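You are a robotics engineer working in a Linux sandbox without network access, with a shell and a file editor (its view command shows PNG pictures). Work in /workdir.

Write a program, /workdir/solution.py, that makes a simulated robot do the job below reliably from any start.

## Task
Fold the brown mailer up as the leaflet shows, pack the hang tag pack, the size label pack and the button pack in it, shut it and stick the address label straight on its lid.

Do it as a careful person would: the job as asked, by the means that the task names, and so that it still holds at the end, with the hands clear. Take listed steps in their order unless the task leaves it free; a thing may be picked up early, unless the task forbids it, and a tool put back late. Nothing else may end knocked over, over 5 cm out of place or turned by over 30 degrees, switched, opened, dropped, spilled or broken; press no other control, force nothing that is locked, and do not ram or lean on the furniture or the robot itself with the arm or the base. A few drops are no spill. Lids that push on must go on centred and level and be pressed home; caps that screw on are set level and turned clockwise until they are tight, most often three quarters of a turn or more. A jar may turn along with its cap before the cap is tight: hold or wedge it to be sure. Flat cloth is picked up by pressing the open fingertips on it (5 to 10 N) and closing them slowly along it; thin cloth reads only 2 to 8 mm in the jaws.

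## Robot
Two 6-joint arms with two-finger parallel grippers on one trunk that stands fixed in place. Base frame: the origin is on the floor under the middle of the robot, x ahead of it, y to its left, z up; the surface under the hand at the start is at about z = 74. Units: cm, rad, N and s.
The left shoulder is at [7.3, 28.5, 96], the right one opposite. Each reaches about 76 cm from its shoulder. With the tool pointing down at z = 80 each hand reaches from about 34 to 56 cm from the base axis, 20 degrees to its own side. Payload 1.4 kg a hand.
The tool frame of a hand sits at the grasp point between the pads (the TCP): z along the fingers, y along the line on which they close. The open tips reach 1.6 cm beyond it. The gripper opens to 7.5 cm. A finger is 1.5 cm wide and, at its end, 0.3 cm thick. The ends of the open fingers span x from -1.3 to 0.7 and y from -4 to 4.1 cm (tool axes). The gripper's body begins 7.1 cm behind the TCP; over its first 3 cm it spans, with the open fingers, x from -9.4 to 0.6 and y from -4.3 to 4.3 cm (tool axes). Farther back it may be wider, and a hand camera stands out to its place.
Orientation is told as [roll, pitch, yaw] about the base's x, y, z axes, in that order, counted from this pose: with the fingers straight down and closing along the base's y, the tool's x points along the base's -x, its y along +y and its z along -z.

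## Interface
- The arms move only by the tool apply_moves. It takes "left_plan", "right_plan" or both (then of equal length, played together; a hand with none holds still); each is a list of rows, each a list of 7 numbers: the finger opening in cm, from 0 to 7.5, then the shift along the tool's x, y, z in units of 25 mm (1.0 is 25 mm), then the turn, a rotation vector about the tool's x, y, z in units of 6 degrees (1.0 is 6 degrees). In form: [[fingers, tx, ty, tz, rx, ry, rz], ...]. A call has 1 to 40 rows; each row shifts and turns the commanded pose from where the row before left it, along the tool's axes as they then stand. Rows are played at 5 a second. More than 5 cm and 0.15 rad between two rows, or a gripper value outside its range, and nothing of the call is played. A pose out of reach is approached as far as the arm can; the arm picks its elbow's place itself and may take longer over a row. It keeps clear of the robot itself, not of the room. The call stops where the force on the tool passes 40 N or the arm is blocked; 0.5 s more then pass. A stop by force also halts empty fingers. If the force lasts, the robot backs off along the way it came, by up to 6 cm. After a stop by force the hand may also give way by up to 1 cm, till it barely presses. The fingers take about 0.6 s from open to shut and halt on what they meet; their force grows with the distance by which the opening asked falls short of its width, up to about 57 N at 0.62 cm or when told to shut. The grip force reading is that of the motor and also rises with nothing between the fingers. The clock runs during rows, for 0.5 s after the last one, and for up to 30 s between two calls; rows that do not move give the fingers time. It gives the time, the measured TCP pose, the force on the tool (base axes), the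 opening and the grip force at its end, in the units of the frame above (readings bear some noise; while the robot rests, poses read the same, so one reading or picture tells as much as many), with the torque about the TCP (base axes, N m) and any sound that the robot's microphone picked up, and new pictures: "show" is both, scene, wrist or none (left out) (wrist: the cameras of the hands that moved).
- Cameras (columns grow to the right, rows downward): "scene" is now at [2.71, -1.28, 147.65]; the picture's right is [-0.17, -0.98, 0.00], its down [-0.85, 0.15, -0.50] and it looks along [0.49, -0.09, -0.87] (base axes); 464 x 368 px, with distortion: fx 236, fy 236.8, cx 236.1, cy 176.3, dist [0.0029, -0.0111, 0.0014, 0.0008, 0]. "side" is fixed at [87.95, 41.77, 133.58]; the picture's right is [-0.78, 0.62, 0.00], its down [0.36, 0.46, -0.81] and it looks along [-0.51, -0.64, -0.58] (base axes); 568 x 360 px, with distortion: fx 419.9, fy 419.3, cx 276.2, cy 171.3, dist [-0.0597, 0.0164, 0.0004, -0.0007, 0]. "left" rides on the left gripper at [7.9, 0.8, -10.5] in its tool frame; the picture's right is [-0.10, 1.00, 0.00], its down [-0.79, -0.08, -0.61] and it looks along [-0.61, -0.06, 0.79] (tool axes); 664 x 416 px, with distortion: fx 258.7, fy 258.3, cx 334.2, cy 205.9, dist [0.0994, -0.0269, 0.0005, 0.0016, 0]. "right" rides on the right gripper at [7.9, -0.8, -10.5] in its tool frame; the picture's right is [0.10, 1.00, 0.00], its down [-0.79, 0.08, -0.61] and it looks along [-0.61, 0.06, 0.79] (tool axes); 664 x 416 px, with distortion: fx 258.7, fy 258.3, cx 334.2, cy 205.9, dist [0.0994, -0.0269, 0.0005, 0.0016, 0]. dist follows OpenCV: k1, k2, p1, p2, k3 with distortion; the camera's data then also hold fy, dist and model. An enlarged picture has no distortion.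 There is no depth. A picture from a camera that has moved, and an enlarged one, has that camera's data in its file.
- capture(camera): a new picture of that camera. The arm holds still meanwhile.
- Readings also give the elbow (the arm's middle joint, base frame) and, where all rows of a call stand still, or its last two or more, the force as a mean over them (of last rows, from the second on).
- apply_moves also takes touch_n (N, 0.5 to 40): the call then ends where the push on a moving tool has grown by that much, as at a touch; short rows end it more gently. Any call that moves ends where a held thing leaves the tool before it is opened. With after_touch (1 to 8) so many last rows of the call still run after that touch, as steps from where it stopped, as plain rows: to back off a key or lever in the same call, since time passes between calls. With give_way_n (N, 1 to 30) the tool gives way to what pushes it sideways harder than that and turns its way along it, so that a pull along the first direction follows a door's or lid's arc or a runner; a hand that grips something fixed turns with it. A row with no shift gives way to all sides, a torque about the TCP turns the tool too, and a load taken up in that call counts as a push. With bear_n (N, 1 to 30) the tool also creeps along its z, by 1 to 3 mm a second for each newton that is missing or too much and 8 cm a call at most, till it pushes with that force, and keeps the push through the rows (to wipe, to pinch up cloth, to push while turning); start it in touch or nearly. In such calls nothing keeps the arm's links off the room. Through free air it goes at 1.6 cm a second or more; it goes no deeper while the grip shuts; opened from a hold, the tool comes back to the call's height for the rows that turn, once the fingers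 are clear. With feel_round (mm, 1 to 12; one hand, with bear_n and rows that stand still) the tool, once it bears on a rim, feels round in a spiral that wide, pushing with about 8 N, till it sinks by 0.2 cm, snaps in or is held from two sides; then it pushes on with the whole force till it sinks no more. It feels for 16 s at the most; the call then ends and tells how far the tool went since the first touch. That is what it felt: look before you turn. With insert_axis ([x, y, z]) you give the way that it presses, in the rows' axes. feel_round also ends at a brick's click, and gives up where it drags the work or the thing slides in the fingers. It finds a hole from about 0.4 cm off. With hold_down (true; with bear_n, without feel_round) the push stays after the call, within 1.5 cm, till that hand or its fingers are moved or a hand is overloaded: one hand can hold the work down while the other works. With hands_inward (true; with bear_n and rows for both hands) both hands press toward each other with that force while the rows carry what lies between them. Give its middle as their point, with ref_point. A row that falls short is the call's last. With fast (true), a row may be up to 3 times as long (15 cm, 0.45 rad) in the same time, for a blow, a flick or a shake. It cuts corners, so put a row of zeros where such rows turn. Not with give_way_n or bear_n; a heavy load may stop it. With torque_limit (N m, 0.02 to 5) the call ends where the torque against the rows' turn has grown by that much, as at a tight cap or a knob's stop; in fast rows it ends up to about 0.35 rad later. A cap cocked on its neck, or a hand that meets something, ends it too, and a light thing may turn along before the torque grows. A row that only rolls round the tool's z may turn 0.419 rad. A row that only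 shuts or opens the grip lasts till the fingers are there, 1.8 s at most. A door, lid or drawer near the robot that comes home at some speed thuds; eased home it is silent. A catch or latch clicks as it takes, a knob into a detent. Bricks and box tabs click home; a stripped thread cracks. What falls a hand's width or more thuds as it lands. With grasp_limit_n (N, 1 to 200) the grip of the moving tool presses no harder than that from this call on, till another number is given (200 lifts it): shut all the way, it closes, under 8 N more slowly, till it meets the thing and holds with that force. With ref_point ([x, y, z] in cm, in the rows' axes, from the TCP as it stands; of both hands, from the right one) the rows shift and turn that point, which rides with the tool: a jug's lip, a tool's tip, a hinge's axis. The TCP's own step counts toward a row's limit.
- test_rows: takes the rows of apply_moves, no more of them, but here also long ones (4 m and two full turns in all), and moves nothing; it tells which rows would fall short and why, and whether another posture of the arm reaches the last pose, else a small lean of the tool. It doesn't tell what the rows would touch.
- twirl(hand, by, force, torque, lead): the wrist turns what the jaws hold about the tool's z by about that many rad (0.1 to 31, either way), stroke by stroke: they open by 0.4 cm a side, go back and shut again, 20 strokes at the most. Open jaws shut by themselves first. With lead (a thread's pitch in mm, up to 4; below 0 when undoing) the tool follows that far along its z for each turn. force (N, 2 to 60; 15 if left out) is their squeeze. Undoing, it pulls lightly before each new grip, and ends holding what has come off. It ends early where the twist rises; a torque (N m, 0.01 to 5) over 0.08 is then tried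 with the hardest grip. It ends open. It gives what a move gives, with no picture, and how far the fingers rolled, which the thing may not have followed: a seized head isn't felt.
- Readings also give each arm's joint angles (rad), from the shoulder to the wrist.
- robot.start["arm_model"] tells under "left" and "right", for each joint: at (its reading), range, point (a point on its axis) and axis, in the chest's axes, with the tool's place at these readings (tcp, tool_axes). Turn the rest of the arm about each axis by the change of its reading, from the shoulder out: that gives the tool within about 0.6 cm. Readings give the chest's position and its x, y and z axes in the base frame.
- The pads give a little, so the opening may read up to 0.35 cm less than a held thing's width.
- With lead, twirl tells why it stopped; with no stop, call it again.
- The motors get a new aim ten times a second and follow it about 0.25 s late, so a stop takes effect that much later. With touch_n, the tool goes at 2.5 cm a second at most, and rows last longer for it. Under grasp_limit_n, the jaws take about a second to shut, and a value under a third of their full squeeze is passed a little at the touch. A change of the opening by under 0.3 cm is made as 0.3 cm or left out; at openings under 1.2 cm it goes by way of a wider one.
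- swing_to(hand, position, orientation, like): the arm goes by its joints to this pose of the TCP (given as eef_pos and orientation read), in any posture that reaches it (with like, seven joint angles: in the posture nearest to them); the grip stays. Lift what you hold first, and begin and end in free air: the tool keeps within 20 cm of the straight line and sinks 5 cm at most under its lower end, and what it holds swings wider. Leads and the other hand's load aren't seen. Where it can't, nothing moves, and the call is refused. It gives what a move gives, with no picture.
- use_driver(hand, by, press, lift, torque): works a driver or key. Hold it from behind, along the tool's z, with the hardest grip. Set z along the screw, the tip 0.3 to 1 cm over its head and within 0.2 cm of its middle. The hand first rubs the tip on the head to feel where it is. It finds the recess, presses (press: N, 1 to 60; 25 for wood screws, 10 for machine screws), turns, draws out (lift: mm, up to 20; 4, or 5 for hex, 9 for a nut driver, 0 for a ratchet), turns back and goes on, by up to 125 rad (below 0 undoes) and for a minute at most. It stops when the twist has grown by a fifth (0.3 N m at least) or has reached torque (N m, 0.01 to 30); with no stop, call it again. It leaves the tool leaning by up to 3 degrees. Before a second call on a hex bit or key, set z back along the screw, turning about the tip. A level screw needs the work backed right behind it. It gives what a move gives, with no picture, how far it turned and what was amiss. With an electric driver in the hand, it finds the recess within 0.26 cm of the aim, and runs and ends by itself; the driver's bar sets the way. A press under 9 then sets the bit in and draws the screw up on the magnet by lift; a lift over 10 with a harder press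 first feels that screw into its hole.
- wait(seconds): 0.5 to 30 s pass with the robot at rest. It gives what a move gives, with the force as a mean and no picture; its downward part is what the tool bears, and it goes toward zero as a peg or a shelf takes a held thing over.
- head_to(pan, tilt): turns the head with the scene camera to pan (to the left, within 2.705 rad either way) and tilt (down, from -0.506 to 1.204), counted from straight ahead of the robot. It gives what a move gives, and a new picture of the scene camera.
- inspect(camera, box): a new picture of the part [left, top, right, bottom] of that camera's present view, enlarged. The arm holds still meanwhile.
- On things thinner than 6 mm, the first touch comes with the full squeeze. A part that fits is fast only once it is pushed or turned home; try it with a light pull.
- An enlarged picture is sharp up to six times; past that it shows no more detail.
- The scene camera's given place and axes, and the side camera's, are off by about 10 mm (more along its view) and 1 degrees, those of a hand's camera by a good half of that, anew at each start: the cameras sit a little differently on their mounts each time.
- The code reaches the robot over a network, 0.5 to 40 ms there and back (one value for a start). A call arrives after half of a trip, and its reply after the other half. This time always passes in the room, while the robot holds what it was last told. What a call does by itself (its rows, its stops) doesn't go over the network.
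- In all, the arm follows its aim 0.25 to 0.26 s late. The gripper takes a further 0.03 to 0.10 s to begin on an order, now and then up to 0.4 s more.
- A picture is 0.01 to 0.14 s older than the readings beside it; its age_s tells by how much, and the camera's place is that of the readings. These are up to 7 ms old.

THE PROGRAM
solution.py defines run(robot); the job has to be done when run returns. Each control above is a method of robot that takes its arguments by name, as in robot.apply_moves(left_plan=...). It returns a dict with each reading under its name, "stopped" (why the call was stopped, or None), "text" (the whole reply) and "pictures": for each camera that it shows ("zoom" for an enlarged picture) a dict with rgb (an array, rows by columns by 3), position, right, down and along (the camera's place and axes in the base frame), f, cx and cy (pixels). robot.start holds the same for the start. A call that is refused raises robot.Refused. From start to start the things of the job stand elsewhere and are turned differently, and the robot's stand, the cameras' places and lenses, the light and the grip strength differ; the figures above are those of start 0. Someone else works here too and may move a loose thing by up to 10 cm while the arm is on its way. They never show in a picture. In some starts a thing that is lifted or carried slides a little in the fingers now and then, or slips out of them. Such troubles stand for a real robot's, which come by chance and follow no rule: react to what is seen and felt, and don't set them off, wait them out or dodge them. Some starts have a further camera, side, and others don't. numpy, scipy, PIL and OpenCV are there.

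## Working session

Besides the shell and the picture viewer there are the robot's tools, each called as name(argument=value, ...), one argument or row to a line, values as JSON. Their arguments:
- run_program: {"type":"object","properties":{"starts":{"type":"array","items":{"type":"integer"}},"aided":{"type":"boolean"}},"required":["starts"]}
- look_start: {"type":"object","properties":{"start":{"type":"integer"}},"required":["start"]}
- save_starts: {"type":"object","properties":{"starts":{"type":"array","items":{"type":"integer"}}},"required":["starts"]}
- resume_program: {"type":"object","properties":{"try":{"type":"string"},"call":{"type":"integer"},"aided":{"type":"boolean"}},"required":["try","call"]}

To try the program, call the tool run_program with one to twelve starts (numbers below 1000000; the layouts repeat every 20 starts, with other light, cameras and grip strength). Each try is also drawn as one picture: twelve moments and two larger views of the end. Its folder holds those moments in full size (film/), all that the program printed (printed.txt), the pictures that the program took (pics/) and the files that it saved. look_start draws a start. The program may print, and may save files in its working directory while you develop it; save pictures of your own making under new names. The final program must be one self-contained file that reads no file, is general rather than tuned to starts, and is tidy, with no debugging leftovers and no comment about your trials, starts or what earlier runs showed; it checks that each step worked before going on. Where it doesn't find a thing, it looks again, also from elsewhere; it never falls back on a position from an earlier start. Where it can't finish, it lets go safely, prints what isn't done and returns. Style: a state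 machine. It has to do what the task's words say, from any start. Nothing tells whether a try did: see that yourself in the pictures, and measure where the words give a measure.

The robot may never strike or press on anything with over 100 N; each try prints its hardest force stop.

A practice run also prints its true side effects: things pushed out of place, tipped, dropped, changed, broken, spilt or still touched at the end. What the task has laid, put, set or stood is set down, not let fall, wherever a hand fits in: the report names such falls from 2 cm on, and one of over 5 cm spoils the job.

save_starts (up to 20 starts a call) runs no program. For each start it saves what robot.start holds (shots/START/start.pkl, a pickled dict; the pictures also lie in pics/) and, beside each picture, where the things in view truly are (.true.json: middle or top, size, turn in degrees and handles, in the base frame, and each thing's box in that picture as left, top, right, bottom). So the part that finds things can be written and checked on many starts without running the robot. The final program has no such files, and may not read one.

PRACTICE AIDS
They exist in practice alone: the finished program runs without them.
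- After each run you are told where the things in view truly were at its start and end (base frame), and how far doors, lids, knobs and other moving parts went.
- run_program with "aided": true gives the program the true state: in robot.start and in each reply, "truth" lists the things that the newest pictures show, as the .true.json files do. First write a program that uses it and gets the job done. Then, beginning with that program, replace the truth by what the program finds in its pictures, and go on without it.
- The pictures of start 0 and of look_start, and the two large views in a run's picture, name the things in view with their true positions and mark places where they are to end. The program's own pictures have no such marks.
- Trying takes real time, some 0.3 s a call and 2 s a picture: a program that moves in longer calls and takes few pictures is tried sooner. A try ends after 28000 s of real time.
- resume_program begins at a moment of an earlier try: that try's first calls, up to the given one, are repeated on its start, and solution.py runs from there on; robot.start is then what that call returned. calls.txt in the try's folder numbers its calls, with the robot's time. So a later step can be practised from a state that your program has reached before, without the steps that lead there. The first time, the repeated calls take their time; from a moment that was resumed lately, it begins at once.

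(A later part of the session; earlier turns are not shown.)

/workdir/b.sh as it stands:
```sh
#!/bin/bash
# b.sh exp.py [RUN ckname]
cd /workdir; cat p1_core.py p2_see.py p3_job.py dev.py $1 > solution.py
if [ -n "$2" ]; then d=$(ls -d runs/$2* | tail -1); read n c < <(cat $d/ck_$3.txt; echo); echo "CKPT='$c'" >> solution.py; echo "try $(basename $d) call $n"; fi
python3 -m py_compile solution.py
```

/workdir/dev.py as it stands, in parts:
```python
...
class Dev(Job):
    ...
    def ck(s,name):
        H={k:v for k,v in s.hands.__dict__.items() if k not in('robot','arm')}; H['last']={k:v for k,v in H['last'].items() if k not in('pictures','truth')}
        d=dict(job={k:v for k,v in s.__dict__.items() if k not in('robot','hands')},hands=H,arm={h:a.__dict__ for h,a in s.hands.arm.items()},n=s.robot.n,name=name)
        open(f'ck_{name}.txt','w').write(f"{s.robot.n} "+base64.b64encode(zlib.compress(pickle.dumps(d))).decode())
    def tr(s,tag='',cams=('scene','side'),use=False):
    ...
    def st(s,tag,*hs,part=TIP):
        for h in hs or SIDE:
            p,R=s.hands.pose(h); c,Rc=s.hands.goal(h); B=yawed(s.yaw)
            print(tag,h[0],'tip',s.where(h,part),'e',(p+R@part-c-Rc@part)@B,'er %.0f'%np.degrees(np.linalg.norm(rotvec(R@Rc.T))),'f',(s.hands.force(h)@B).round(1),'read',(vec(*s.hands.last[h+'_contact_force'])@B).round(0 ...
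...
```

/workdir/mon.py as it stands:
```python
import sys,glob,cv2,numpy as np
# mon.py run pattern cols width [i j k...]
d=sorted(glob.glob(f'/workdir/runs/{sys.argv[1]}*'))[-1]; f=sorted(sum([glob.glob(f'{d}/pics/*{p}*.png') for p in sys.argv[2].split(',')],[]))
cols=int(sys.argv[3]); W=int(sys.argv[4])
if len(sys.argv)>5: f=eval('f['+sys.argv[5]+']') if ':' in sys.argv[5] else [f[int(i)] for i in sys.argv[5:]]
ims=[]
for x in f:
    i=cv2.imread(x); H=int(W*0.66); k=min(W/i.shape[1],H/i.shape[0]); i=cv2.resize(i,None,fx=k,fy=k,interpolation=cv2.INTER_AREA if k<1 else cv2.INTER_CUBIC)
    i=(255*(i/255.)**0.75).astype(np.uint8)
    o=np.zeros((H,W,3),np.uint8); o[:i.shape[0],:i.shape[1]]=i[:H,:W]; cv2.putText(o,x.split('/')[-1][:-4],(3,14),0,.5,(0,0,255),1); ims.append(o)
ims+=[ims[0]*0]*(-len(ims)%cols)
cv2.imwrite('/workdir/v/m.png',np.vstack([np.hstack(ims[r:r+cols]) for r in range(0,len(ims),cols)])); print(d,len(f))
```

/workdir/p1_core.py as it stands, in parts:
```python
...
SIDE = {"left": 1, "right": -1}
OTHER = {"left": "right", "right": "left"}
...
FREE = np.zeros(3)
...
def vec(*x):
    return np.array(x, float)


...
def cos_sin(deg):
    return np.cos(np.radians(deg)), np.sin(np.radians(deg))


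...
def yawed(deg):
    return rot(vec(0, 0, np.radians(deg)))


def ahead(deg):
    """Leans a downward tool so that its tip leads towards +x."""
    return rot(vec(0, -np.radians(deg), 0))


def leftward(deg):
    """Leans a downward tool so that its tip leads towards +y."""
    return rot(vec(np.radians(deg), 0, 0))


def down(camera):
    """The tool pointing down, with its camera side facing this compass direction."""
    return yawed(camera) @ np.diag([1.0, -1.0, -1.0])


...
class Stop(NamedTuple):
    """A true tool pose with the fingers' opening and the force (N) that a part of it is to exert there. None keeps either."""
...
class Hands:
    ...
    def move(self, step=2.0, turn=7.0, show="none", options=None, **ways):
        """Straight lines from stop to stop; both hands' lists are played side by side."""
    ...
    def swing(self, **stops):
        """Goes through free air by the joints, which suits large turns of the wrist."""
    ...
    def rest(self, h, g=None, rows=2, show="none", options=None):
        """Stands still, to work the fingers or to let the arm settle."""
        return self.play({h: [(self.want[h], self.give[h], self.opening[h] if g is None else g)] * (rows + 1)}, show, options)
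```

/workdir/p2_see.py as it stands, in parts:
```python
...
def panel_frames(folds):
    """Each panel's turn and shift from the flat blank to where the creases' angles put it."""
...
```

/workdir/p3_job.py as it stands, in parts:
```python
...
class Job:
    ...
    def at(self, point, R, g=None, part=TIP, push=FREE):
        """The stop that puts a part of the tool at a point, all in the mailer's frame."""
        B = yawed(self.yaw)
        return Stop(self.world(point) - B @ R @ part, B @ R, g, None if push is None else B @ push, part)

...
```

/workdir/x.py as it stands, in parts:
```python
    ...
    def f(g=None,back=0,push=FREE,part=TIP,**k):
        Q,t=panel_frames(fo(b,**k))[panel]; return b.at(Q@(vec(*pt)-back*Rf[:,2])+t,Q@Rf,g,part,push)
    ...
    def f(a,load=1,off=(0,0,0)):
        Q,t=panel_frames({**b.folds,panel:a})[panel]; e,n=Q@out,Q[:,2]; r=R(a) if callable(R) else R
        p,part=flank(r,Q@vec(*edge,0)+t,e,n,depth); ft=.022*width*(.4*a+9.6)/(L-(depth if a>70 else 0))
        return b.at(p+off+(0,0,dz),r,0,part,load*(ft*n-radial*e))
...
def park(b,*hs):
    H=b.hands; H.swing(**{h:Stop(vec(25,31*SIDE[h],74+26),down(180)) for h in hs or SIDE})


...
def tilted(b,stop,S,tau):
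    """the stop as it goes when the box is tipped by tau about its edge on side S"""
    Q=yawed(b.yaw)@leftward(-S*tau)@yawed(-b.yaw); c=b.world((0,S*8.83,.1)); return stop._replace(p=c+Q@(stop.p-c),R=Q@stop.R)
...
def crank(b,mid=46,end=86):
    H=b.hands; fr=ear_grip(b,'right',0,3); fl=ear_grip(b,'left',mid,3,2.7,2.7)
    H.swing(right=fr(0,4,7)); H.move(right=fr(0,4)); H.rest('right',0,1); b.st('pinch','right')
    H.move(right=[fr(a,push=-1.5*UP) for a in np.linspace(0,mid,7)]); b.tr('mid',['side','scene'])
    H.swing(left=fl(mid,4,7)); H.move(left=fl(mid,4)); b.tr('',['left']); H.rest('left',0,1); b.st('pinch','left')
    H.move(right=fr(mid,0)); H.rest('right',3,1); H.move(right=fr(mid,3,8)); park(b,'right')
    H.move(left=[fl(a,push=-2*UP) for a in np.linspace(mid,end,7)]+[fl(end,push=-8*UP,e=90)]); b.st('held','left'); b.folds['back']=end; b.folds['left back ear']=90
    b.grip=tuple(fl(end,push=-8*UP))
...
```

resume_program(
  try="060_start9",
  call=309,
  aided=true,
)

```text
start 9: the program ran to its end; ended at 664 s after 210 calls; force stops 0; side effects: none; picture: runs/064_start9/film.png
truly, at the start (base frame, cm): brown mailer middle [39.2, 0.7, 74.1], turned -84.0 degrees; hang tag pack middle [48.7, -31.8, 74.8], turned 155.0 degrees; brown mailer inside top [39.6, 0.7, 74.3], turned -84.0 degrees; size label pack middle [55.3, -17.5, 74.8], turned -117.0 degrees; button pack middle [30.2, -20.9, 74.8], turned -93.0 degrees; address label middle [50.1, 25.4, 81.5], turned -56.0 degrees; brown mailer left front ear middle [29.4, 10.7, 74.1], turned to -0.0 degrees (shut 90.0, open 0.0); brown mailer left outer wall middle [37.9, 12.6, 74.1], turned to -0.0 degrees (shut 90.0, open 0.0); brown mailer left wall top middle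 [37.5, 16.1, 74.1], turned to 0.0 degrees (shut 90.0, open 0.0); brown mailer right inner wall middle [41.2, -18.1, 74.1], turned to 0.0 degrees (shut 90.0, open 0.0); brown mailer front wall middle [30.4, -0.2, 74.1], turned to 0.0 degrees (shut 90.0, open 0.0); brown mailer left inner wall middle [37.1, 19.5, 74.1], turned to 0.0 degrees (shut 90.0, open 0.0); brown mailer right front ear middle [31.7, -11.2, 74.1], turned to -0.0 degrees (shut 90.0, open 0.0); brown mailer right wall top middle [40.8, -14.7, 74.1], turned to 0.0 degrees (shut 90.0, open 0.0); brown mailer right outer wall middle [40.4, -11.2, 74.1], turned to -0.0 degrees (shut 90.0, open 0.0); brown mailer left back ear middle [46.6, 12.5, 74.1], turned to 0.0 degrees (shut 90.0, open 0.0)
truly, at the end (base frame, cm): brown mailer middle [39.3, -4.5, 74.1], turned -83.0 degrees; hang tag pack middle [48.7, -31.8, 74.8], turned 155.0 degrees; brown mailer inside top [39.7, -4.5, 74.3], turned -83.0 degrees; size label pack middle [55.5, -23.6, 74.8], turned -112.0 degrees; button pack middle [27.8, -24.1, 74.8], turned -94.0 degrees; address label middle [50.1, 25.4, 81.5], turned -56.0 degrees; brown mailer right inner wall middle [40.9, -19.0, 81.9], turned to 35.4 degrees (shut 90.0, open 0.0); brown mailer left inner wall middle [37.6, 10.2, 81.5], turned to 44.1 degrees (shut 90.0, open 0.0); brown mailer right wall top middle [40.8, -18.2, 78.7], turned to 0.4 degrees (shut 90.0, open 0.0); brown mailer right front ear middle [36.7, -13.5, 77.5], turned to 86.4 degrees (shut 90.0, open 0.0); brown mailer left wall top middle [37.7, 9.4, 78.3], turned to -0.9 degrees (shut 90.0, open 0.0); brown mailer right outer wall middle [40.5, -15.6, 76.3], turned to 42.8 degrees (shut 90.0, open 0.0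); yellow t-shirt middle [36.0, 52.3, 76.6], its own corners (two of the hem, then the upper outer ends) [[41.6, 56.8, 76.0], [41.3, 53.6, 74.5], [35.7, 55.1, 74.5], [41.4, 41.9, 74.5]], the middle of its top edge [32.6, 50.7, 74.8], 23% lying open; brown mailer left outer wall middle [38.0, 6.7, 76.1], turned to 38.1 degrees (shut 90.0, open 0.0); brown mailer left front ear middle [34.8, 3.6, 77.5], turned to 86.7 degrees (shut 90.0, open 0.0); brown mailer front wall middle [33.3, -5.2, 77.2], turned to 82.9 degrees (shut 90.0, open 0.0)
truly, parts that move: brown mailer left front ear turns from 90 (shut) to 0 (open) degrees: -0 at the start, -8 to 164.5 on the way, 86.7 at the end; brown mailer left outer wall turns from 90 (shut) to 0 (open) degrees: -0 at the start, -0.1 to 82.7 on the way, 38.1 at the end; brown mailer left wall top turns from 90 (shut) to 0 (open) degrees: 0 at the start, -1.7 to 11.3 on the way, -0.9 at the end; brown mailer right inner wall turns from 90 (shut) to 0 (open) degrees: 0 at the start, 0 to 77.5 on the way, 35.4 at the end; brown mailer front wall turns from 90 (shut) to 0 (open) degrees: 0 at the start, 0 to 84.5 on the way, 82.9 at the end; brown mailer left inner wall turns from 90 (shut) to 0 (open) degrees: 0 at the start, -0.1 to 118.2 on the way, 44.1 at the end; brown mailer right front ear turns from 90 (shut) to 0 (open) degrees: -0 at the start, -8 to 163.6 on the way, 86.4 at the end; brown mailer right wall top turns from 90 (shut) to 0 (open) degrees: 0 at the start, 0 to 12.1 on the way, 0.4 at the end
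 li=33
  d 1.48 end 135 top 36
  pred g 1.31 1.12 [ 0.16  0.08 -0.08]
>>  ([39.4, -4.6, 74.2], 6.0, 0) F=84 lfe=-8 lbe=85 rbe=89 lt=10 li=118
>> rest ([39.4, -4.6, 74.2], 6.0, 0) F=84 lfe=-8 lbe=85 lt=1 li=58
in 20 l tip [-6.85 12.07  3.73] e [-0.03 -0.12  0.28] er 0 f [ 0.4 -1.1 -2.5] read [-2.  2.  1.] g 4.0
>>  ([39.4, -4.6, 74.1], 6.0, 0) F=84 lfe=-8 rfe=-8 rbe=89 lt=1 li=58 rt=1 ri=36
shut l tip [-4.59 11.93  3.94] e [-0.01  0.03  0.26] er 1 f [ 0.2 -0.5 -2. ] read [-0.  0.  1.] g 0.19
top l tip [-5.02  4.72  3.79] e [ 0.13 -0.19  0.16] er 1 f [ 0.2 -0.1 -0.7] read [ 1. -1.  2.] g 0.22
>>  ([39.3, -4.5, 74.1], 6.0, 0) F=83 lfe=164 rfe=-8 rbe=89 lt=1 li=57 rt=1 ri=36
>> rest ([39.3, -4.5, 74.2], 6.0, 0) F=83 lfe=87 rfe=-8 rbe=89 lt=1 li=57 rt=1 ri=36
in -8 r tip [ -6.6  -12.15   3.63] e [-0.03  0.02  0.16] er 0 f [-0.   0.  -1.1] read [-1. -1.  0.] g 4.0
>>  ([39.2, -4.5, 74.1], 6.0, 0) F=83 lfe=87 rfe=-8 lbe=85 lt=1 li=57 rt=1 ri=36
shut r tip [ -6.19 -12.23   3.59] e [ 0.19 -0.04  0.1 ] er 1 f [-0.3  0.2 -0.3] read [-0. -0. -1.] g 0.19
top r tip [-4.94 -4.77  3.62] e [ 0.24  0.14 -0.01] er 2 f [ 0.2 -0.2 -0.2] read [1. 1. 0.] g 0.22
>>  ([39.2, -4.5, 74.1], 6.0, 0) F=83 lfe=87 rfe=164 lbe=85 rbe=89 lt=1 li=57 rt=1
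>> rest ([39.2, -4.5, 74.2], 6.0, 0) F=83 lfe=87 rfe=86 lbe=85 lt=1 li=57 rt=1 ri=36
in r tip [  0.07 -18.79   2.49] e [ 0.07 -0.1   0.18] er 0 f [ 0.4  0.5 -1.2] read [-0.  1.  1.] g 4.0
>>  ([39.2, -4.5, 74.1], 6.0, 0) F=83 lfe=87 rfe=86 lbe=85 lt=1 rt=1 ri=36
shut r tip [ -0.13 -17.75   3.12] e [-0.13  0.12  0.  ] er 1 f [-0.5 -0.9  0.1] read [ 1. -1.  1.] g 0.22
top r tip [-0.16 -7.18 10.25] e [-0.16  0.12 -0.14] er 0 f [-0.1  1.8  0.3] read [-2. -3. -2.] g 0.22
>>  ([39.2, -4.6, 74.2], 7.0, 0) F=83 lfe=87 rfe=93 lbe=85 lt=1 ro=91 ri=25
>> rest ([39.3, -4.6, 74.2], 7.0, 0) F=83 lfe=87 rfe=86 lbe=85 lt=1 li=57 ri=35
in l tip [ 0.03 17.74  3.17] e [ 0.03  0.04 -0.06] er 0 f [-0.3  0.5  0.2] read [-0.  0.  1.] g 4.0
>>  ([39.3, -4.6, 74.1], 7.0, 0) F=83 lfe=87 rfe=86 rbe=89 lt=1 li=57 ro=43
shut l tip [ 0.07 17.52  3.34] e [ 0.07 -0.18  0.11] er 1 f [-0.   0.7 -0.1] read [-0.  1.  1.] g 0.22
top l tip [ 0.05  8.06 10.36] e [ 0.05  0.75 -0.03] er 2 f [-1.8  0.2  2. ] read [-1.  3. -1.] g 0.22
>>  ([39.3, -4.6, 74.1], 7.0, 0) F=83 lfe=88 rfe=86 rbe=89 lo=83 lt=-1 li=32 ro=43
>> rest ([39.3, -4.5, 74.1], 7.0, 0) F=83 lfe=87 rfe=86 rbe=89 lt=-1 li=44 ro=43 ri=35
>>  ([39.3, -4.5, 74.1], 7.0, 0) F=83 lfe=87 rfe=86 lo=38 lt=-1 li=44 ro=43 ri=35
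```

```bash
cd /workdir && head -40 runs/064_start9/printed.txt; python3 mon.py 064 zoom 2 700 -2:
```

```text
>>  ([39.3, -4.4, 74.2], 3.0, 0) F=84 lfe=-8 rfe=-8
  shut g 6.98 d 0.32 dz 0.16 th 0 (0)
  pred g 6.84 6.21 [-0.04  0.03  0.14]
>>  ([39.3, -4.5, 74.2], 3.0, 0) F=84 rfe=-8 lbe=85 rbe=90 rt=10 ri=30
>> rest ([39.2, -4.4, 74.2], 3.0, 0) F=84 rfe=-8 lbe=85 rbe=90 ri=8
  shut g 6.98 d 0.44 dz 0.14 th 0 (9)
  pred g 6.75 5.98 [-0.04 -0.06  0.18]
>>  ([39.3, -4.3, 74.2], 3.0, 0) F=84 rfe=-8 lbe=85 rbe=90 rt=5 ri=44
>> rest ([39.3, -4.3, 74.2], 3.0, 0) F=84 rfe=-8 lbe=85 rbe=90 ri=18
  shut g 7.26 d 0.62 dz 0.12 th 0 (18)
  pred g 6.73 6.18 [-0.02 -0.07  0.15]
>>  ([39.3, -4.4, 74.2], 3.0, 0) F=84 rfe=-8 lbe=85 rbe=90 rt=7 ri=46
>> rest ([39.3, -4.4, 74.2], 3.0, 0) F=84 rfe=-8 lbe=85 rbe=90 rt=1 ri=20
  shut g 7.2 d 0.91 dz 0.15 th 4 (21)
  pred g 6.59 5.95 [-0.07  0.08  0.15]
>>  ([39.3, -4.2, 74.2], 3.0, 0) F=84 rfe=-8 lbe=85 rbe=89 rt=6 ri=57
>> rest ([39.3, -4.2, 74.2], 3.0, 0) F=84 rfe=-8 lbe=85 rbe=89 rt=1 ri=25
  shut g 7.26 d 0.99 dz 0.14 th 5 (26)
  pred g 6.36 4.67 [-0.13  0.36  0.14]
>>  ([39.3, -4.3, 74.2], 3.0, 0) F=84 rfe=-8 lbe=85 rbe=89 rt=12 ri=78
>> rest ([39.3, -4.3, 74.2], 3.0, 0) F=84 rfe=-8 lbe=85 rbe=89 rt=1 ri=37
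  shut g 6.98 d 0.57 dz -0.16 th 0 (0)
  pred g 6.84 6.02 [ 0.13 -0.05  0.01]
>>  ([39.4, -4.5, 74.2], 4.0, 0) F=84 lfe=-8 lbe=85 lt=9 li=30
>> rest ([39.4, -4.5, 74.2], 4.0, 0) F=84 lfe=-8 lbe=85 li=9
  shut g 6.69 d 0.54 dz -0.13 th 12 (9)
  pred g 6.55 5.7 [ 0.1  -0.01  0.04]
>>  ([39.5, -4.9, 74.2], 5.0, 0) F=84 lfe=-8 lbe=85 lt=4 li=44
>> rest ([39.5, -4.9, 74.2], 5.0, 0) F=84 lfe=-8 lbe=85 lt=-2 li=14
  shut g 6.72 d 0.48 dz -0.17 th 8 (12)
  pred g 6.53 5.76 [ 0.12  0.02 -0.03]
>>  ([39.6, -5.0, 74.2], 6.0, 0) F=84 lfe=-8 lbe=85 lt=4 li=50
>> rest ([39.6, -5.0, 74.2], 6.0, 0) F=84 lfe=-8 lbe=85 li=20
  shut g 6.72 d 0.76 dz -0.13 th 19 (20)
  pred g 6.38 4.86 [ 0.07  0.1  -0.02]
>>  ([39.5, -4.8, 74.2], 6.0, 0) F=84 lfe=-8 lbe=85 lt=11 li=71
>> rest ([39.5, -4.8, 74.2], 6.0, 0) F=84 lfe=-8 lbe=85 lt=1 li=33
  d 1.48 end 135 top 36
  pred g 1.31 1.12 [ 0.16  0.08 -0.08]
>>  ([39.4, -4.6, 74.2], 6.0, 0) F=84 lfe=-8 lbe=85 rbe=89 lt=10 li=118
/workdir/runs/064_start9 2
```

View /workdir/v/m.png

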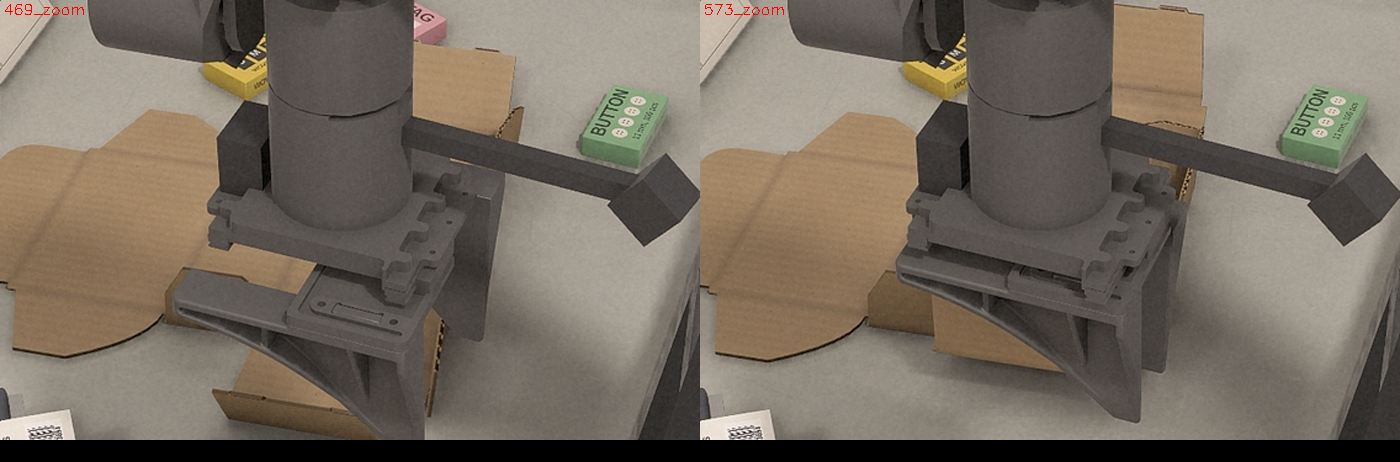

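```bash
cd /workdir
python3 - <<'E'
s=open('xl.py').read()
s+='''
def roll(b,h,u0=.3,lam=28,r2=2.7,r1=4.9,k=.5,dbg=True):
    H=b.hands; S=SIDE[h]; o=OTHER[h]
    def face(panel,v,O,I):
        Q,t=panel_frames({**b.folds,h+' outer':O,h+' top':k*I,h+' inner':(1-k)*I})[h+' '+panel]; return Q@vec(u0,S*v,0)+t,Q[:,2]
    def att(beta): return leftward(-S*beta)@ahead(lam)@down(180)
    def one(O,beta,gap=0,load=1,g=0):
        p,n=face('outer',8.83+r1,O,0); return b.at(p-gap*n,att(beta),g,vec(.6,S*g/2,1.6),load*n*.255*(O-43)/r1)
    def two(I,gap=.05,O=90):
        p2,n=face('inner',15.81+r2,O,I); p1,m=face('outer',8.83+r1,O,I); p1=p1-gap*m; p1[2]=min(p1[2],p2[2]); d=p2-p1
        beta=np.degrees(np.arctan2(d[2],abs(d[1]))); g=max(1.3,np.linalg.norm(d)-.2*(I<100))
        return b.at(p1,att(beta),g,vec(.6,S*g/2,1.6),2*m*(I<140))
    look=lambda tag:(b.st(tag,h),b.tr('',['side',h,o,'scene'])) if dbg else 0
    O=b.folds[h+' outer']; s=one(O,55,1.5,0); H.swing(**{h:s._replace(p=s.p+yawed(b.yaw)@vec(0,S*3.5,6))}); H.move(**{h:[s._replace(p=s.p+yawed(b.yaw)@vec(0,S*1.5,1)),s,one(O,55,0,0)]}); look('at')
    H.move(**{h:[one(a,np.interp(a,[45,89],[55,66])) for a in(55,65,75,83,89)]}); look('89'); b.ck('o89')
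    H.move(**{h:[one(89,66,g=g) for g in(1.5,3,4)]+[two(I) for I in(40,55,70,90)]}); look('90')
    H.move(**{h:[two(I) for I in(105,120,135)]}); look('135'); b.ck('i135')
    H.move(**{h:[two(I) for I in(150,160,170)]}); look('170')
    s=b.at((u0,S*8.5,3.7),att(0),0,C); H.move(**{h:[s]*5}); look('shut')
    H.rest(h,3,2); look('open'); H.move(**{h:b.at((u0-4,S*8.5,12),att(0),3,C)})
'''
open('xl.py','w').write(s)
E
cat > x1.py <<'E'
def run(robot):
    b=Dev(robot); H=b.hands; crank(b); H.move(left=tilted(b,Stop(*b.grip),1,-2.5)); b.st('rolled','left'); b.tr('',['scene','side','right'],True); b.ck('B')
    roll(b,'right'); park(b,'right'); b.tr('',['scene','side','right']); b.ck('R')
E
cat xl.py x1.py > x.py; ./b.sh x.py 064 O
```

```text
try 064_start9 call 517
```

resume_program(
  try="064_start9",
  call=517,
  aided=true,
)

```text
start 9: the program ran to its end; ended at 708 s after 65 calls; force stops 0; side effects: parcel left back ear is still touched; picture: runs/065_start9/film.png
truly, at the start (base frame, cm): brown mailer middle [39.2, 0.7, 74.1], turned -84.0 degrees; hang tag pack middle [48.7, -31.8, 74.8], turned 155.0 degrees; brown mailer inside top [39.6, 0.7, 74.3], turned -84.0 degrees; size label pack middle [55.3, -17.5, 74.8], turned -117.0 degrees; button pack middle [30.2, -20.9, 74.8], turned -93.0 degrees; address label middle [50.1, 25.4, 81.5], turned -56.0 degrees; brown mailer left front ear middle [29.4, 10.7, 74.1], turned to -0.0 degrees (shut 90.0, open 0.0); brown mailer left outer wall middle [37.9, 12.6, 74.1], turned to -0.0 degrees (shut 90.0, open 0.0); brown mailer left wall top middle [37.5, 16.1, 74.1], turned to 0.0 degrees (shut 90.0, open 0.0); brown mailer right inner wall middle [41.2, -18.1, 74.1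], turned to 0.0 degrees (shut 90.0, open 0.0); brown mailer front wall middle [30.4, -0.2, 74.1], turned to 0.0 degrees (shut 90.0, open 0.0); brown mailer left inner wall middle [37.1, 19.5, 74.1], turned to 0.0 degrees (shut 90.0, open 0.0); brown mailer right front ear middle [31.7, -11.2, 74.1], turned to -0.0 degrees (shut 90.0, open 0.0); brown mailer right wall top middle [40.8, -14.7, 74.1], turned to 0.0 degrees (shut 90.0, open 0.0); brown mailer right outer wall middle [40.4, -11.2, 74.1], turned to -0.0 degrees (shut 90.0, open 0.0); brown mailer left back ear middle [46.6, 12.5, 74.1], turned to 0.0 degrees (shut 90.0, open 0.0)
truly, at the end (base frame, cm): brown mailer middle [38.5, -2.4, 74.1], turned -92.0 degrees; hang tag pack middle [48.7, -31.8, 74.8], turned 155.0 degrees; brown mailer inside top [38.9, -2.4, 74.3], turned -92.0 degrees; size label pack middle [55.5, -23.6, 74.8], turned -112.0 degrees; button pack middle [27.8, -24.1, 74.8], turned -94.0 degrees; address label middle [50.1, 25.4, 81.5], turned -56.0 degrees; brown mailer left back ear middle [42.3, 5.4, 77.3], turned to 103.2 degrees (shut 90.0, open 0.0); brown mailer left outer wall middle [39.0, 8.9, 76.1], turned to 37.1 degrees (shut 90.0, open 0.0); brown mailer left front ear middle [35.3, 6.4, 77.4], turned to 86.5 degrees (shut 90.0, open 0.0); brown mailer left wall top middle [39.1, 11.7, 78.2], turned to -0.8 degrees (shut 90.0, open 0.0); brown mailer left inner wall middle [39.1, 12.5, 81.4], turned to 44.4 degrees (shut 90.0, open 0.0); brown mailer back wall middle [44.4, -2.6, 77.3], turned to 86.0 degrees (shut 90.0, open 0.0); brown mailer left lid wing middle [45.4, 7.3, 85.9], turned to 0.2 degrees (shut 90.0, open 0.0); brown mailer front wall middle [32.5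, -2.2, 77.2], turned to 83.2 degrees (shut 90.0, open 0.0); brown mailer lid middle [45.0, -2.7, 85.9], turned to -0.0 degrees (shut 90.0, open 0.0); brown mailer right back ear middle [41.5, -11.0, 77.3], turned to 90.4 degrees (shut 90.0, open 0.0)
truly, parts that move: brown mailer left front ear turns from 90 (shut) to 0 (open) degrees: -0 at the start, -8 to 164.5 on the way, 86.5 at the end; brown mailer left outer wall turns from 90 (shut) to 0 (open) degrees: -0 at the start, -0.1 to 82.7 on the way, 37.1 at the end; brown mailer left wall top turns from 90 (shut) to 0 (open) degrees: 0 at the start, -1.7 to 11.3 on the way, -0.8 at the end; brown mailer right inner wall turns from 90 (shut) to 0 (open) degrees: 0 at the start, 0 to 106.2 on the way, 60.5 at the end; brown mailer front wall turns from 90 (shut) to 0 (open) degrees: 0 at the start, 0 to 84.5 on the way, 83.2 at the end; brown mailer left inner wall turns from 90 (shut) to 0 (open) degrees: 0 at the start, -0.1 to 118.2 on the way, 44.4 at the end; brown mailer right front ear turns from 90 (shut) to 0 (open) degrees: -0 at the start, -8 to 163.6 on the way, 86.5 at the end; brown mailer right wall top turns from 90 (shut) to 0 (open) degrees: 0 at the start, -0.9 to 12.1 on the way, 2 at the end
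pinch r tip [ 8.66 -8.49  2.9 ] e [0.09 0.04 0.16] er 0 f [-0.2 -0.1 -0.4] read [-1. -0.  0.] g 0.22
>> mid ([39.2, -4.5, 74.1], 7.0, 0) F=83 B=45 rfe=86 lbe=85 rbe=89 ro=43 ri=35
>>  ([39.2, -4.5, 74.1], 7.0, 0) rfe=86 lbe=85 rbe=89 lo=38 lt=-1 li=44 ro=43 ri=35
pinch l tip [5.74 8.62 4.11] e [ 0.13 -0.13  0.15] er 0 f [ 0.   0.  -0.5] read [-1.  0.  0.] g 0.22
held l tip [2.97 8.43 3.08] e [-0.2  -0.08  0.05] er 1 f [ 0.6  0.3 -8.7] read [-4.  1. 10.] g 0.22
rolled l tip [3.29 8.01 3.08] e [ 0.13 -0.36  0.07] er 2 f [-1.1  1.4 -6.7] read [-1.  3.  8.] g 0.22
>>  ([39.4, -4.5, 74.1], 5.0, 0) F=83 B=86 lfe=87 lbe=93 rbe=89 lo=37 lt=-1 li=44
at r tip [  0.86 -12.89   3.4 ] e [ 0.04 -0.13 -0.13] er 0 f [ 0.9  0.7 -0.1] read [ 1. -1. -1.] g 0.0
>>  ([39.4, -4.5, 74.1], 5.0, 0) lfe=87 rfe=86 lbe=93 rbe=89 lo=37 lt=-1 li=44 ro=42 rt=-1 ri=32
89 r tip [ 0.82 -9.18  5.41] e [-0.01  0.15  0.25] er 0 f [0.1 2.2 0.2] read [-1. -3.  1.] g 0.0
>>  ([39.4, -4.5, 74.1], 5.0, 0) lfe=87 rfe=90 lbe=93 rbe=90 lo=37 lt=-1 li=44 ro=90 rt=-1 ri=32
90 r tip [ 0.85 -7.23  6.98] e [0.02 0.34 0.73] er 2 f [ 1.8  2.7 -4. ] read [-2. -3.  4.] g 3.71
>>  ([38.0, -2.6, 74.1], -5.0, 0) lfe=86 rfe=94 lbe=105 rbe=97 lo=37 lt=-1 li=44 ro=91 rt=11 ri=63 rw=-3
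135 r tip [ 2.76 -9.28  7.09] e [ 1.93 -1.66  1.9 ] er 7 f [ 0.3  4.5 -6. ] read [ -5. -11.   7.] g 2.69
>>  ([39.1, -2.8, 74.1], 2.0, 0) B=86 lfe=86 rfe=86 lbe=99 lo=37 lt=-1 li=44 ro=64 rt=10 ri=101
170 r tip [ 3.07 -9.2   6.83] e [ 2.24 -0.91  2.66] er 6 f [  2.3   2.7 -10.5] read [-3. -5. 11.] g 1.38
>>  ([39.2, -2.8, 74.2], 2.0, 0) lfe=86 rfe=83 lbe=99 lo=37 lt=-1 li=44 ro=59 rt=10 ri=105
shut r tip [ 3.11 -8.99  6.7 ] e [ 2.28 -0.49  2.72] er 6 f [  1.8   2.2 -10.3] read [-3. -3. 10.] g 0.0
>>  ([39.2, -2.8, 74.1], 2.0, 0) lfe=86 rfe=82 lbe=99 lo=37 lt=-1 li=44 ro=55 rt=10 ri=106
open r tip [  3.3  -10.12   6.81] e [ 2.47 -1.62  2.83] er 7 f [  2.1   3.8 -11.1] read [-3. -5. 13.] g 2.94
>>  ([39.3, -2.7, 74.1], 3.0, 0) lfe=86 rfe=88 lbe=98 lo=37 lt=-1 li=44 ro=57 rt=10 ri=106
>>  ([38.5, -2.4, 74.1], -2.0, 0) F=83 B=86 lfe=86 lbe=103 rbe=90 lo=37 lt=-1 li=44
```

```bash
cd /workdir && python3 mon.py 065 right,left 4 440 -18:
```

```text
/workdir/runs/065_start9 18
```

View /workdir/v/m.png

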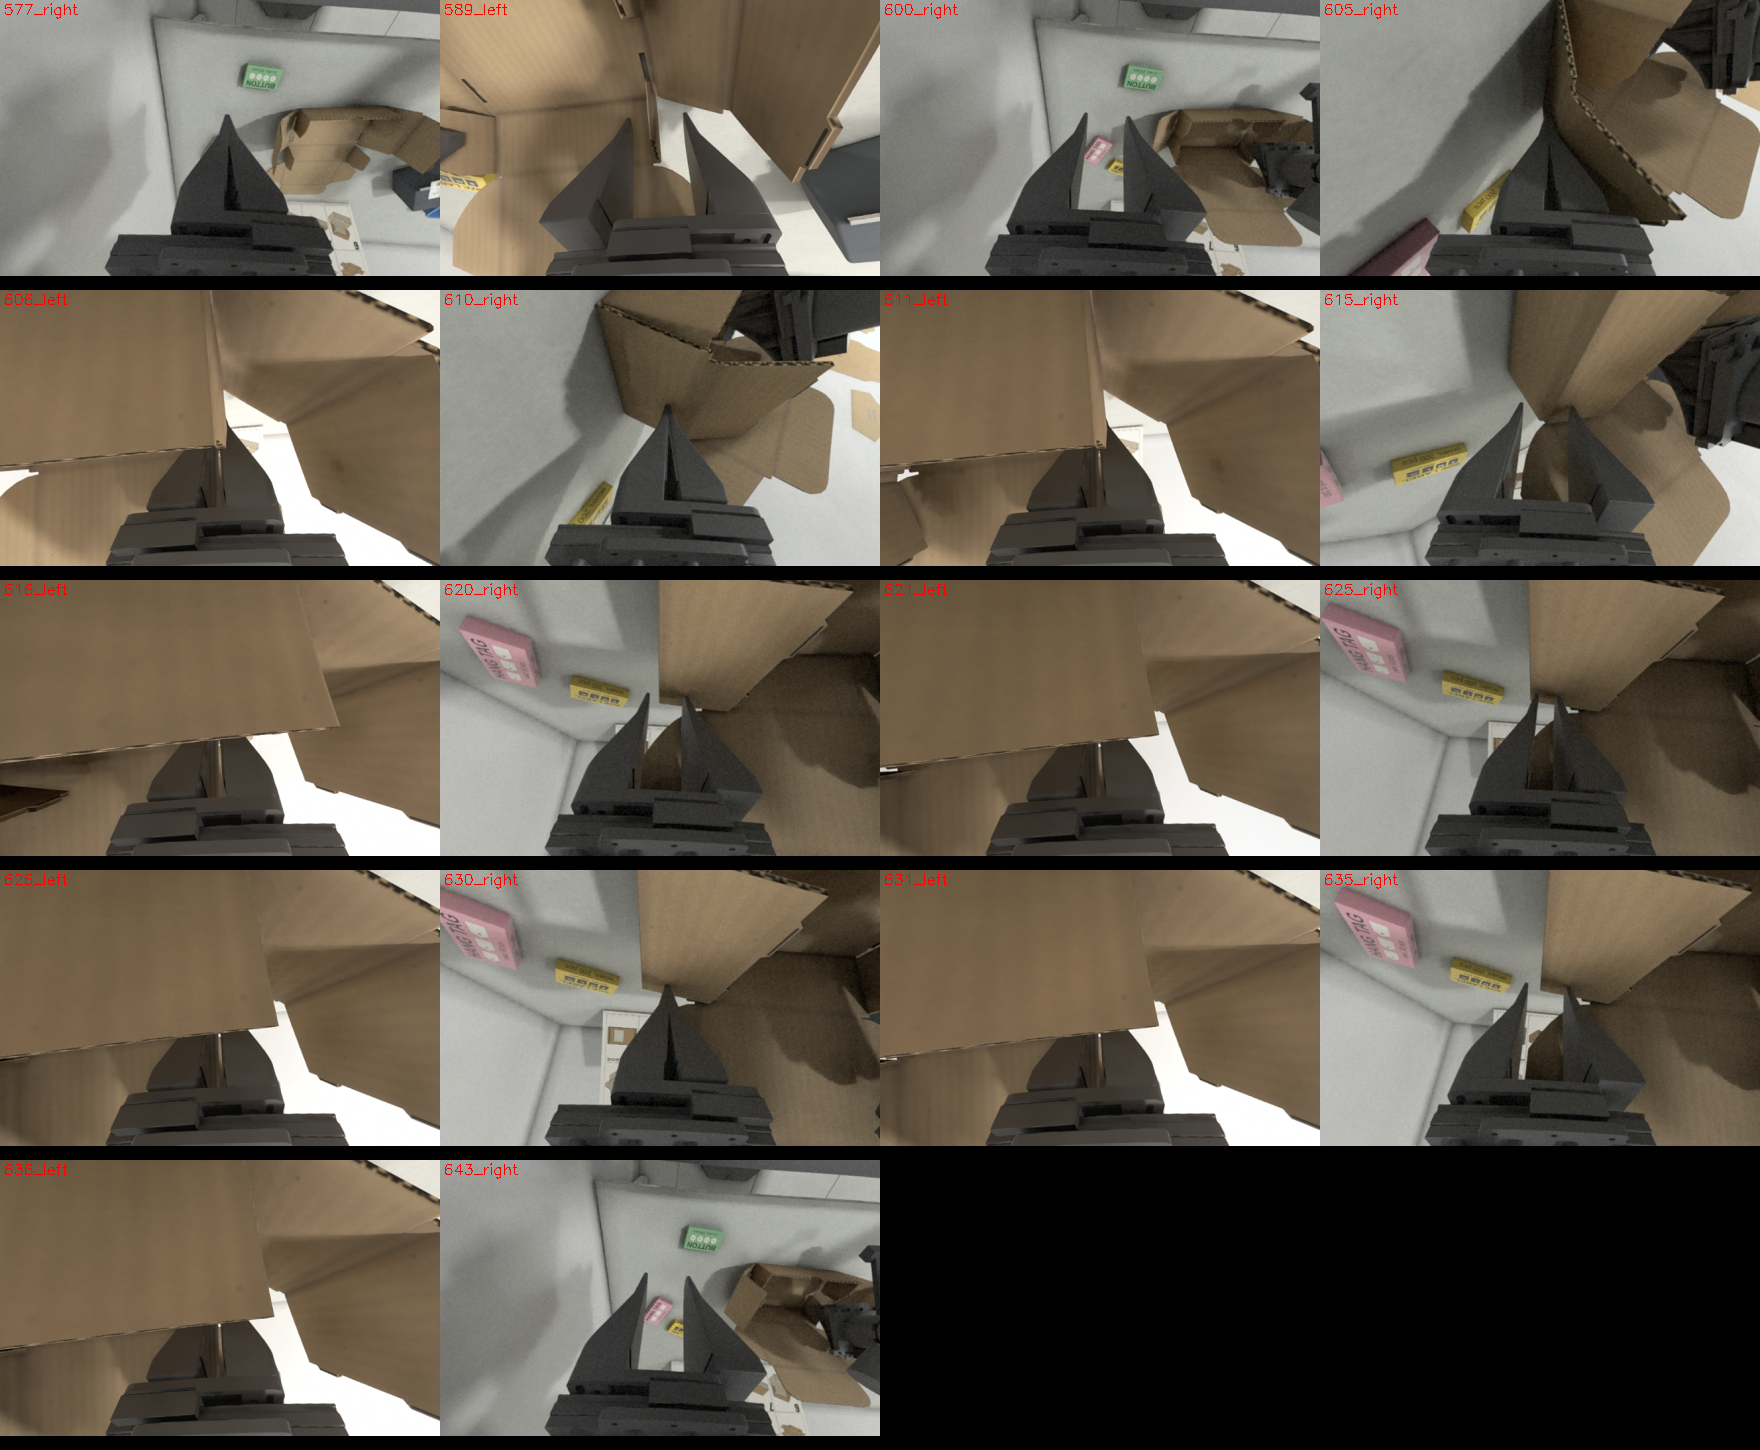

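```bash
cd /workdir
python3 - <<'E'
s=open('xl.py').read()
s=s[:s.index('def roll(')]
s+='''def roll(b,h,u0=0,lam=28,r2=2.7,z1=4.3,dbg=True,ku=.3):
    H=b.hands; S=SIDE[h]; o=OTHER[h]; O0,i0=b.folds[h+' outer'],b.folds[h+' inner']
    def att(beta): return leftward(-S*beta)@ahead(lam)@down(180)
    def two(O,t,i,gap=.2,off=0,load=1):
        P=panel_frames({**b.folds,h+' outer':O,h+' top':t,h+' inner':i}); Q,c=P[h+' inner']; n=Q[:,2]; p2=Q@vec(u0,S*(15.81+r2),0)+c
        Q,c=P[h+' outer']; m=Q[:,2]; p1=Q@vec(u0,S*(8.83+z1),-gap)+c; d=p2-p1
        beta=np.clip(np.degrees(np.arctan2(d[2],-S*d[1])),0,58); g=np.clip(np.hypot(d[1],max(d[2],0)),1.3,5)
        F=.24*max(0,min(i-i0+3,.4*i+9.6))/r2; G=max(0,.255*(O-O0)-F*(r2+7*cos_sin(t+i)[0]))/z1*(O>85); f=load*(F*n+G*m); f[0]=ku*abs(f[1])
        return b.at(p2-off*n,att(beta),g,vec(.3,-S*g/2,1.6),f)
    look=lambda tag:(b.st(tag,h),b.tr('',['side',h,'scene'])) if dbg else 0
    s=two(O0,0,i0,off=1.5,load=0); H.swing(**{h:s._replace(p=s.p+yawed(b.yaw)@vec(0,S*3,5))}); H.move(**{h:[s._replace(p=s.p+yawed(b.yaw)@vec(0,S*1,1)),s,two(O0,0,i0,load=0)]}); look('at')
    H.move(**{h:[two(*x) for x in((55,3,i0+3),(70,6,i0+10),(85,10,55))]}); look('65')
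    H.move(**{h:[two(*x) for x in((88,12,70),(89,14,85))]}); look('99'); b.ck('i99')
    H.move(**{h:[two(*x,gap=.05) for x in((89,18,100),(89,25,112))]}); look('137')
    H.move(**{h:[two(*x,gap=0) for x in((89,35,118),(89,50,115))]}); look('165')
    s=b.at((u0,S*8.5,3.7),att(0),0,vec(.3,0,1.6),vec(0,0,-3)); H.move(**{h:[s]*5}); look('shut')
    H.move(**{h:s._replace(push=FREE)}); H.rest(h,3,2); look('open'); H.move(**{h:b.at((u0-4,S*8.5,12),att(0),3,C)})
'''
open('xl.py','w').write(s)
E
cat > x1.py <<'E'
def run(robot):
    b=Dev(robot); H=b.hands
    roll(b,'right'); park(b,'right'); b.tr('',['scene','side','right']); b.ck('R')
E
cat xl.py x1.py > x.py; ./b.sh x.py 065 B
```

```text
try 065_start9 call 539
```

resume_program(
  try="065_start9",
  call=539,
  aided=true,
)

```text
start 9: the program ran to its end; ended at 708 s after 37 calls; force stops 0; side effects: parcel left back ear is still touched; picture: runs/066_start9/film.png
truly, at the start (base frame, cm): brown mailer middle [39.2, 0.7, 74.1], turned -84.0 degrees; hang tag pack middle [48.7, -31.8, 74.8], turned 155.0 degrees; brown mailer inside top [39.6, 0.7, 74.3], turned -84.0 degrees; size label pack middle [55.3, -17.5, 74.8], turned -117.0 degrees; button pack middle [30.2, -20.9, 74.8], turned -93.0 degrees; address label middle [50.1, 25.4, 81.5], turned -56.0 degrees; brown mailer left front ear middle [29.4, 10.7, 74.1], turned to -0.0 degrees (shut 90.0, open 0.0); brown mailer left outer wall middle [37.9, 12.6, 74.1], turned to -0.0 degrees (shut 90.0, open 0.0); brown mailer left wall top middle [37.5, 16.1, 74.1], turned to 0.0 degrees (shut 90.0, open 0.0); brown mailer right inner wall middle [41.2, -18.1, 74.1], turned to 0.0 degrees (shut 90.0, open 0.0); brown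 mailer front wall middle [30.4, -0.2, 74.1], turned to 0.0 degrees (shut 90.0, open 0.0); brown mailer left inner wall middle [37.1, 19.5, 74.1], turned to 0.0 degrees (shut 90.0, open 0.0); brown mailer right front ear middle [31.7, -11.2, 74.1], turned to -0.0 degrees (shut 90.0, open 0.0); brown mailer right wall top middle [40.8, -14.7, 74.1], turned to 0.0 degrees (shut 90.0, open 0.0); brown mailer right outer wall middle [40.4, -11.2, 74.1], turned to -0.0 degrees (shut 90.0, open 0.0); brown mailer left back ear middle [46.6, 12.5, 74.1], turned to 0.0 degrees (shut 90.0, open 0.0)
truly, at the end (base frame, cm): brown mailer middle [39.2, -4.4, 74.2], turned -87.0 degrees; hang tag pack middle [48.7, -31.8, 74.8], turned 155.0 degrees; brown mailer inside top [39.6, -4.4, 74.4], turned -87.0 degrees; size label pack middle [55.5, -23.6, 74.8], turned -112.0 degrees; button pack middle [27.8, -24.1, 74.8], turned -94.0 degrees; address label middle [50.1, 25.4, 81.5], turned -56.0 degrees; brown mailer left back ear middle [42.1, 4.1, 77.4], turned to 95.3 degrees (shut 90.0, open 0.0); brown mailer left outer wall middle [38.5, 7.0, 76.1], turned to 37.2 degrees (shut 90.0, open 0.0); brown mailer left front ear middle [35.2, 4.1, 77.4], turned to 86.5 degrees (shut 90.0, open 0.0); brown mailer left wall top middle [38.4, 9.7, 78.2], turned to -0.8 degrees (shut 90.0, open 0.0); brown mailer left inner wall middle [38.3, 10.5, 81.4], turned to 44.3 degrees (shut 90.0, open 0.0); brown mailer left lid wing middle [45.2, 6.1, 86.0], turned to 0.2 degrees (shut 90.0, open 0.0); brown mailer back wall middle [45.1, -4.0, 77.4], turned to 85.3 degrees (shut 90.0, open 0.0); brown mailer front wall middle [33.2, -4.7, 77.3], turned to 83.2 degrees (shut 90.0, open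 0.0); brown mailer lid middle [45.8, -3.9, 86.0], turned to 0.1 degrees (shut 90.0, open 0.0); brown mailer right back ear middle [43.1, -12.7, 77.5], turned to 89.4 degrees (shut 90.0, open 0.0)
truly, parts that move: brown mailer left front ear turns from 90 (shut) to 0 (open) degrees: -0 at the start, -0 to 86.7 on the way, 86.5 at the end; brown mailer left outer wall turns from 90 (shut) to 0 (open) degrees: -0 at the start, -0 to 38.1 on the way, 37.2 at the end; brown mailer left wall top turns from 90 (shut) to 0 (open) degrees: 0 at the start, -0.9 to 0 on the way, -0.8 at the end; brown mailer right inner wall turns from 90 (shut) to 0 (open) degrees: 0 at the start, 0 to 135.3 on the way, 73.6 at the end; brown mailer front wall turns from 90 (shut) to 0 (open) degrees: 0 at the start, 0 to 83.2 on the way, 83.2 at the end; brown mailer left inner wall turns from 90 (shut) to 0 (open) degrees: 0 at the start, 0 to 44.3 on the way, 44.3 at the end; brown mailer right front ear turns from 90 (shut) to 0 (open) degrees: -0 at the start, -0 to 90.2 on the way, 86.5 at the end; brown mailer right wall top turns from 90 (shut) to 0 (open) degrees: 0 at the start, -0.9 to 56 on the way, 25.9 at the end
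   STOP 540 stopped in row 9 (right hand): the arm was blocked; the commanded pose is now the measured one
at r tip [  0.31 -16.17   5.34] e [ 0.05 -0.08 -0.12] er 0 f [0.2 0.1 0.1] read [ 3. -1. -2.] g 5.02
>>  ([39.7, -4.6, 74.3], 5.0, 1) B=85 lfe=87 rfe=86 lbe=93 lo=37 lt=-1 li=44 ro=44 rt=1 ri=36
65 r tip [ 0.27 -8.66  6.53] e [ 0.01 -0.19 -0.07] er 1 f [ 0.6  2.  -1.9] read [ 1. -3.  2.] g 5.02
>>  ([39.7, -4.5, 74.2], 5.0, 1) lfe=87 rfe=90 lbe=93 rbe=90 lo=37 lt=-1 li=44 ro=90 rt=8 ri=56
99 r tip [ 0.34 -7.76  5.54] e [ 0.08 -0.   -0.24] er 0 f [-1.1 -0.9 -2. ] read [ 2. -1.  2.] g 4.03
>>  ([39.6, -4.5, 74.2], 6.0, 0) lfe=87 rfe=90 lbe=92 rbe=90 lo=37 lt=-1 li=44 ro=90 rt=12 ri=97
137 r tip [ 0.06 -7.61  4.68] e [-0.21  0.33 -0.29] er 1 f [ 0.   0.3 -1.1] read [ 0. -1.  1.] g 2.34
>>  ([39.5, -4.3, 74.2], 5.0, 0) lfe=87 rfe=90 lbe=93 rbe=90 lo=37 lt=-1 li=44 ro=90 rt=8 ri=135
   STOP 558 stopped in row 4 (right hand): the held thing left the tool; the commanded pose is now the measured one
165 r tip [ 0.06 -7.87  4.39] e [-0.  0.  0.] er 0 f [0. 0. 0.] read [ 1. -2. -1.] g 1.12
>>  ([39.5, -4.3, 74.2], 5.0, 0) lfe=87 rfe=90 lbe=94 rbe=90 lo=37 lt=-1 li=44 ro=90 rt=37 ri=126
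shut r tip [ 0.16 -8.3   4.29] e [-0.11  0.2   0.44] er 1 f [ 1.6 -0.  -6.4] read [-1. -1.  4.] g 0.86
>>  ([39.5, -4.3, 74.2], 5.0, 0) lfe=87 rfe=90 lbe=94 rbe=90 lo=37 lt=-1 li=44 ro=90 rt=53 ri=125
open r tip [ 0.46 -8.11  4.3 ] e [0.2  0.39 0.46] er 1 f [ 0.7 -0.5 -2.1] read [-0.  1.  2.] g 3.01
>>  ([39.6, -4.4, 74.2], 6.0, 0) lfe=87 rfe=89 lbe=93 rbe=89 lo=37 li=44 ro=88 rt=39 ri=112
>>  ([39.2, -4.4, 74.2], 3.0, 0) F=83 B=85 lfe=86 rfe=86 lbe=95 rbe=89 lo=37 lt=-1 li=44
```

```bash
cd /workdir && python3 mon.py 066 right 4 440 -8:
```

```text
/workdir/runs/066_start9 8
```

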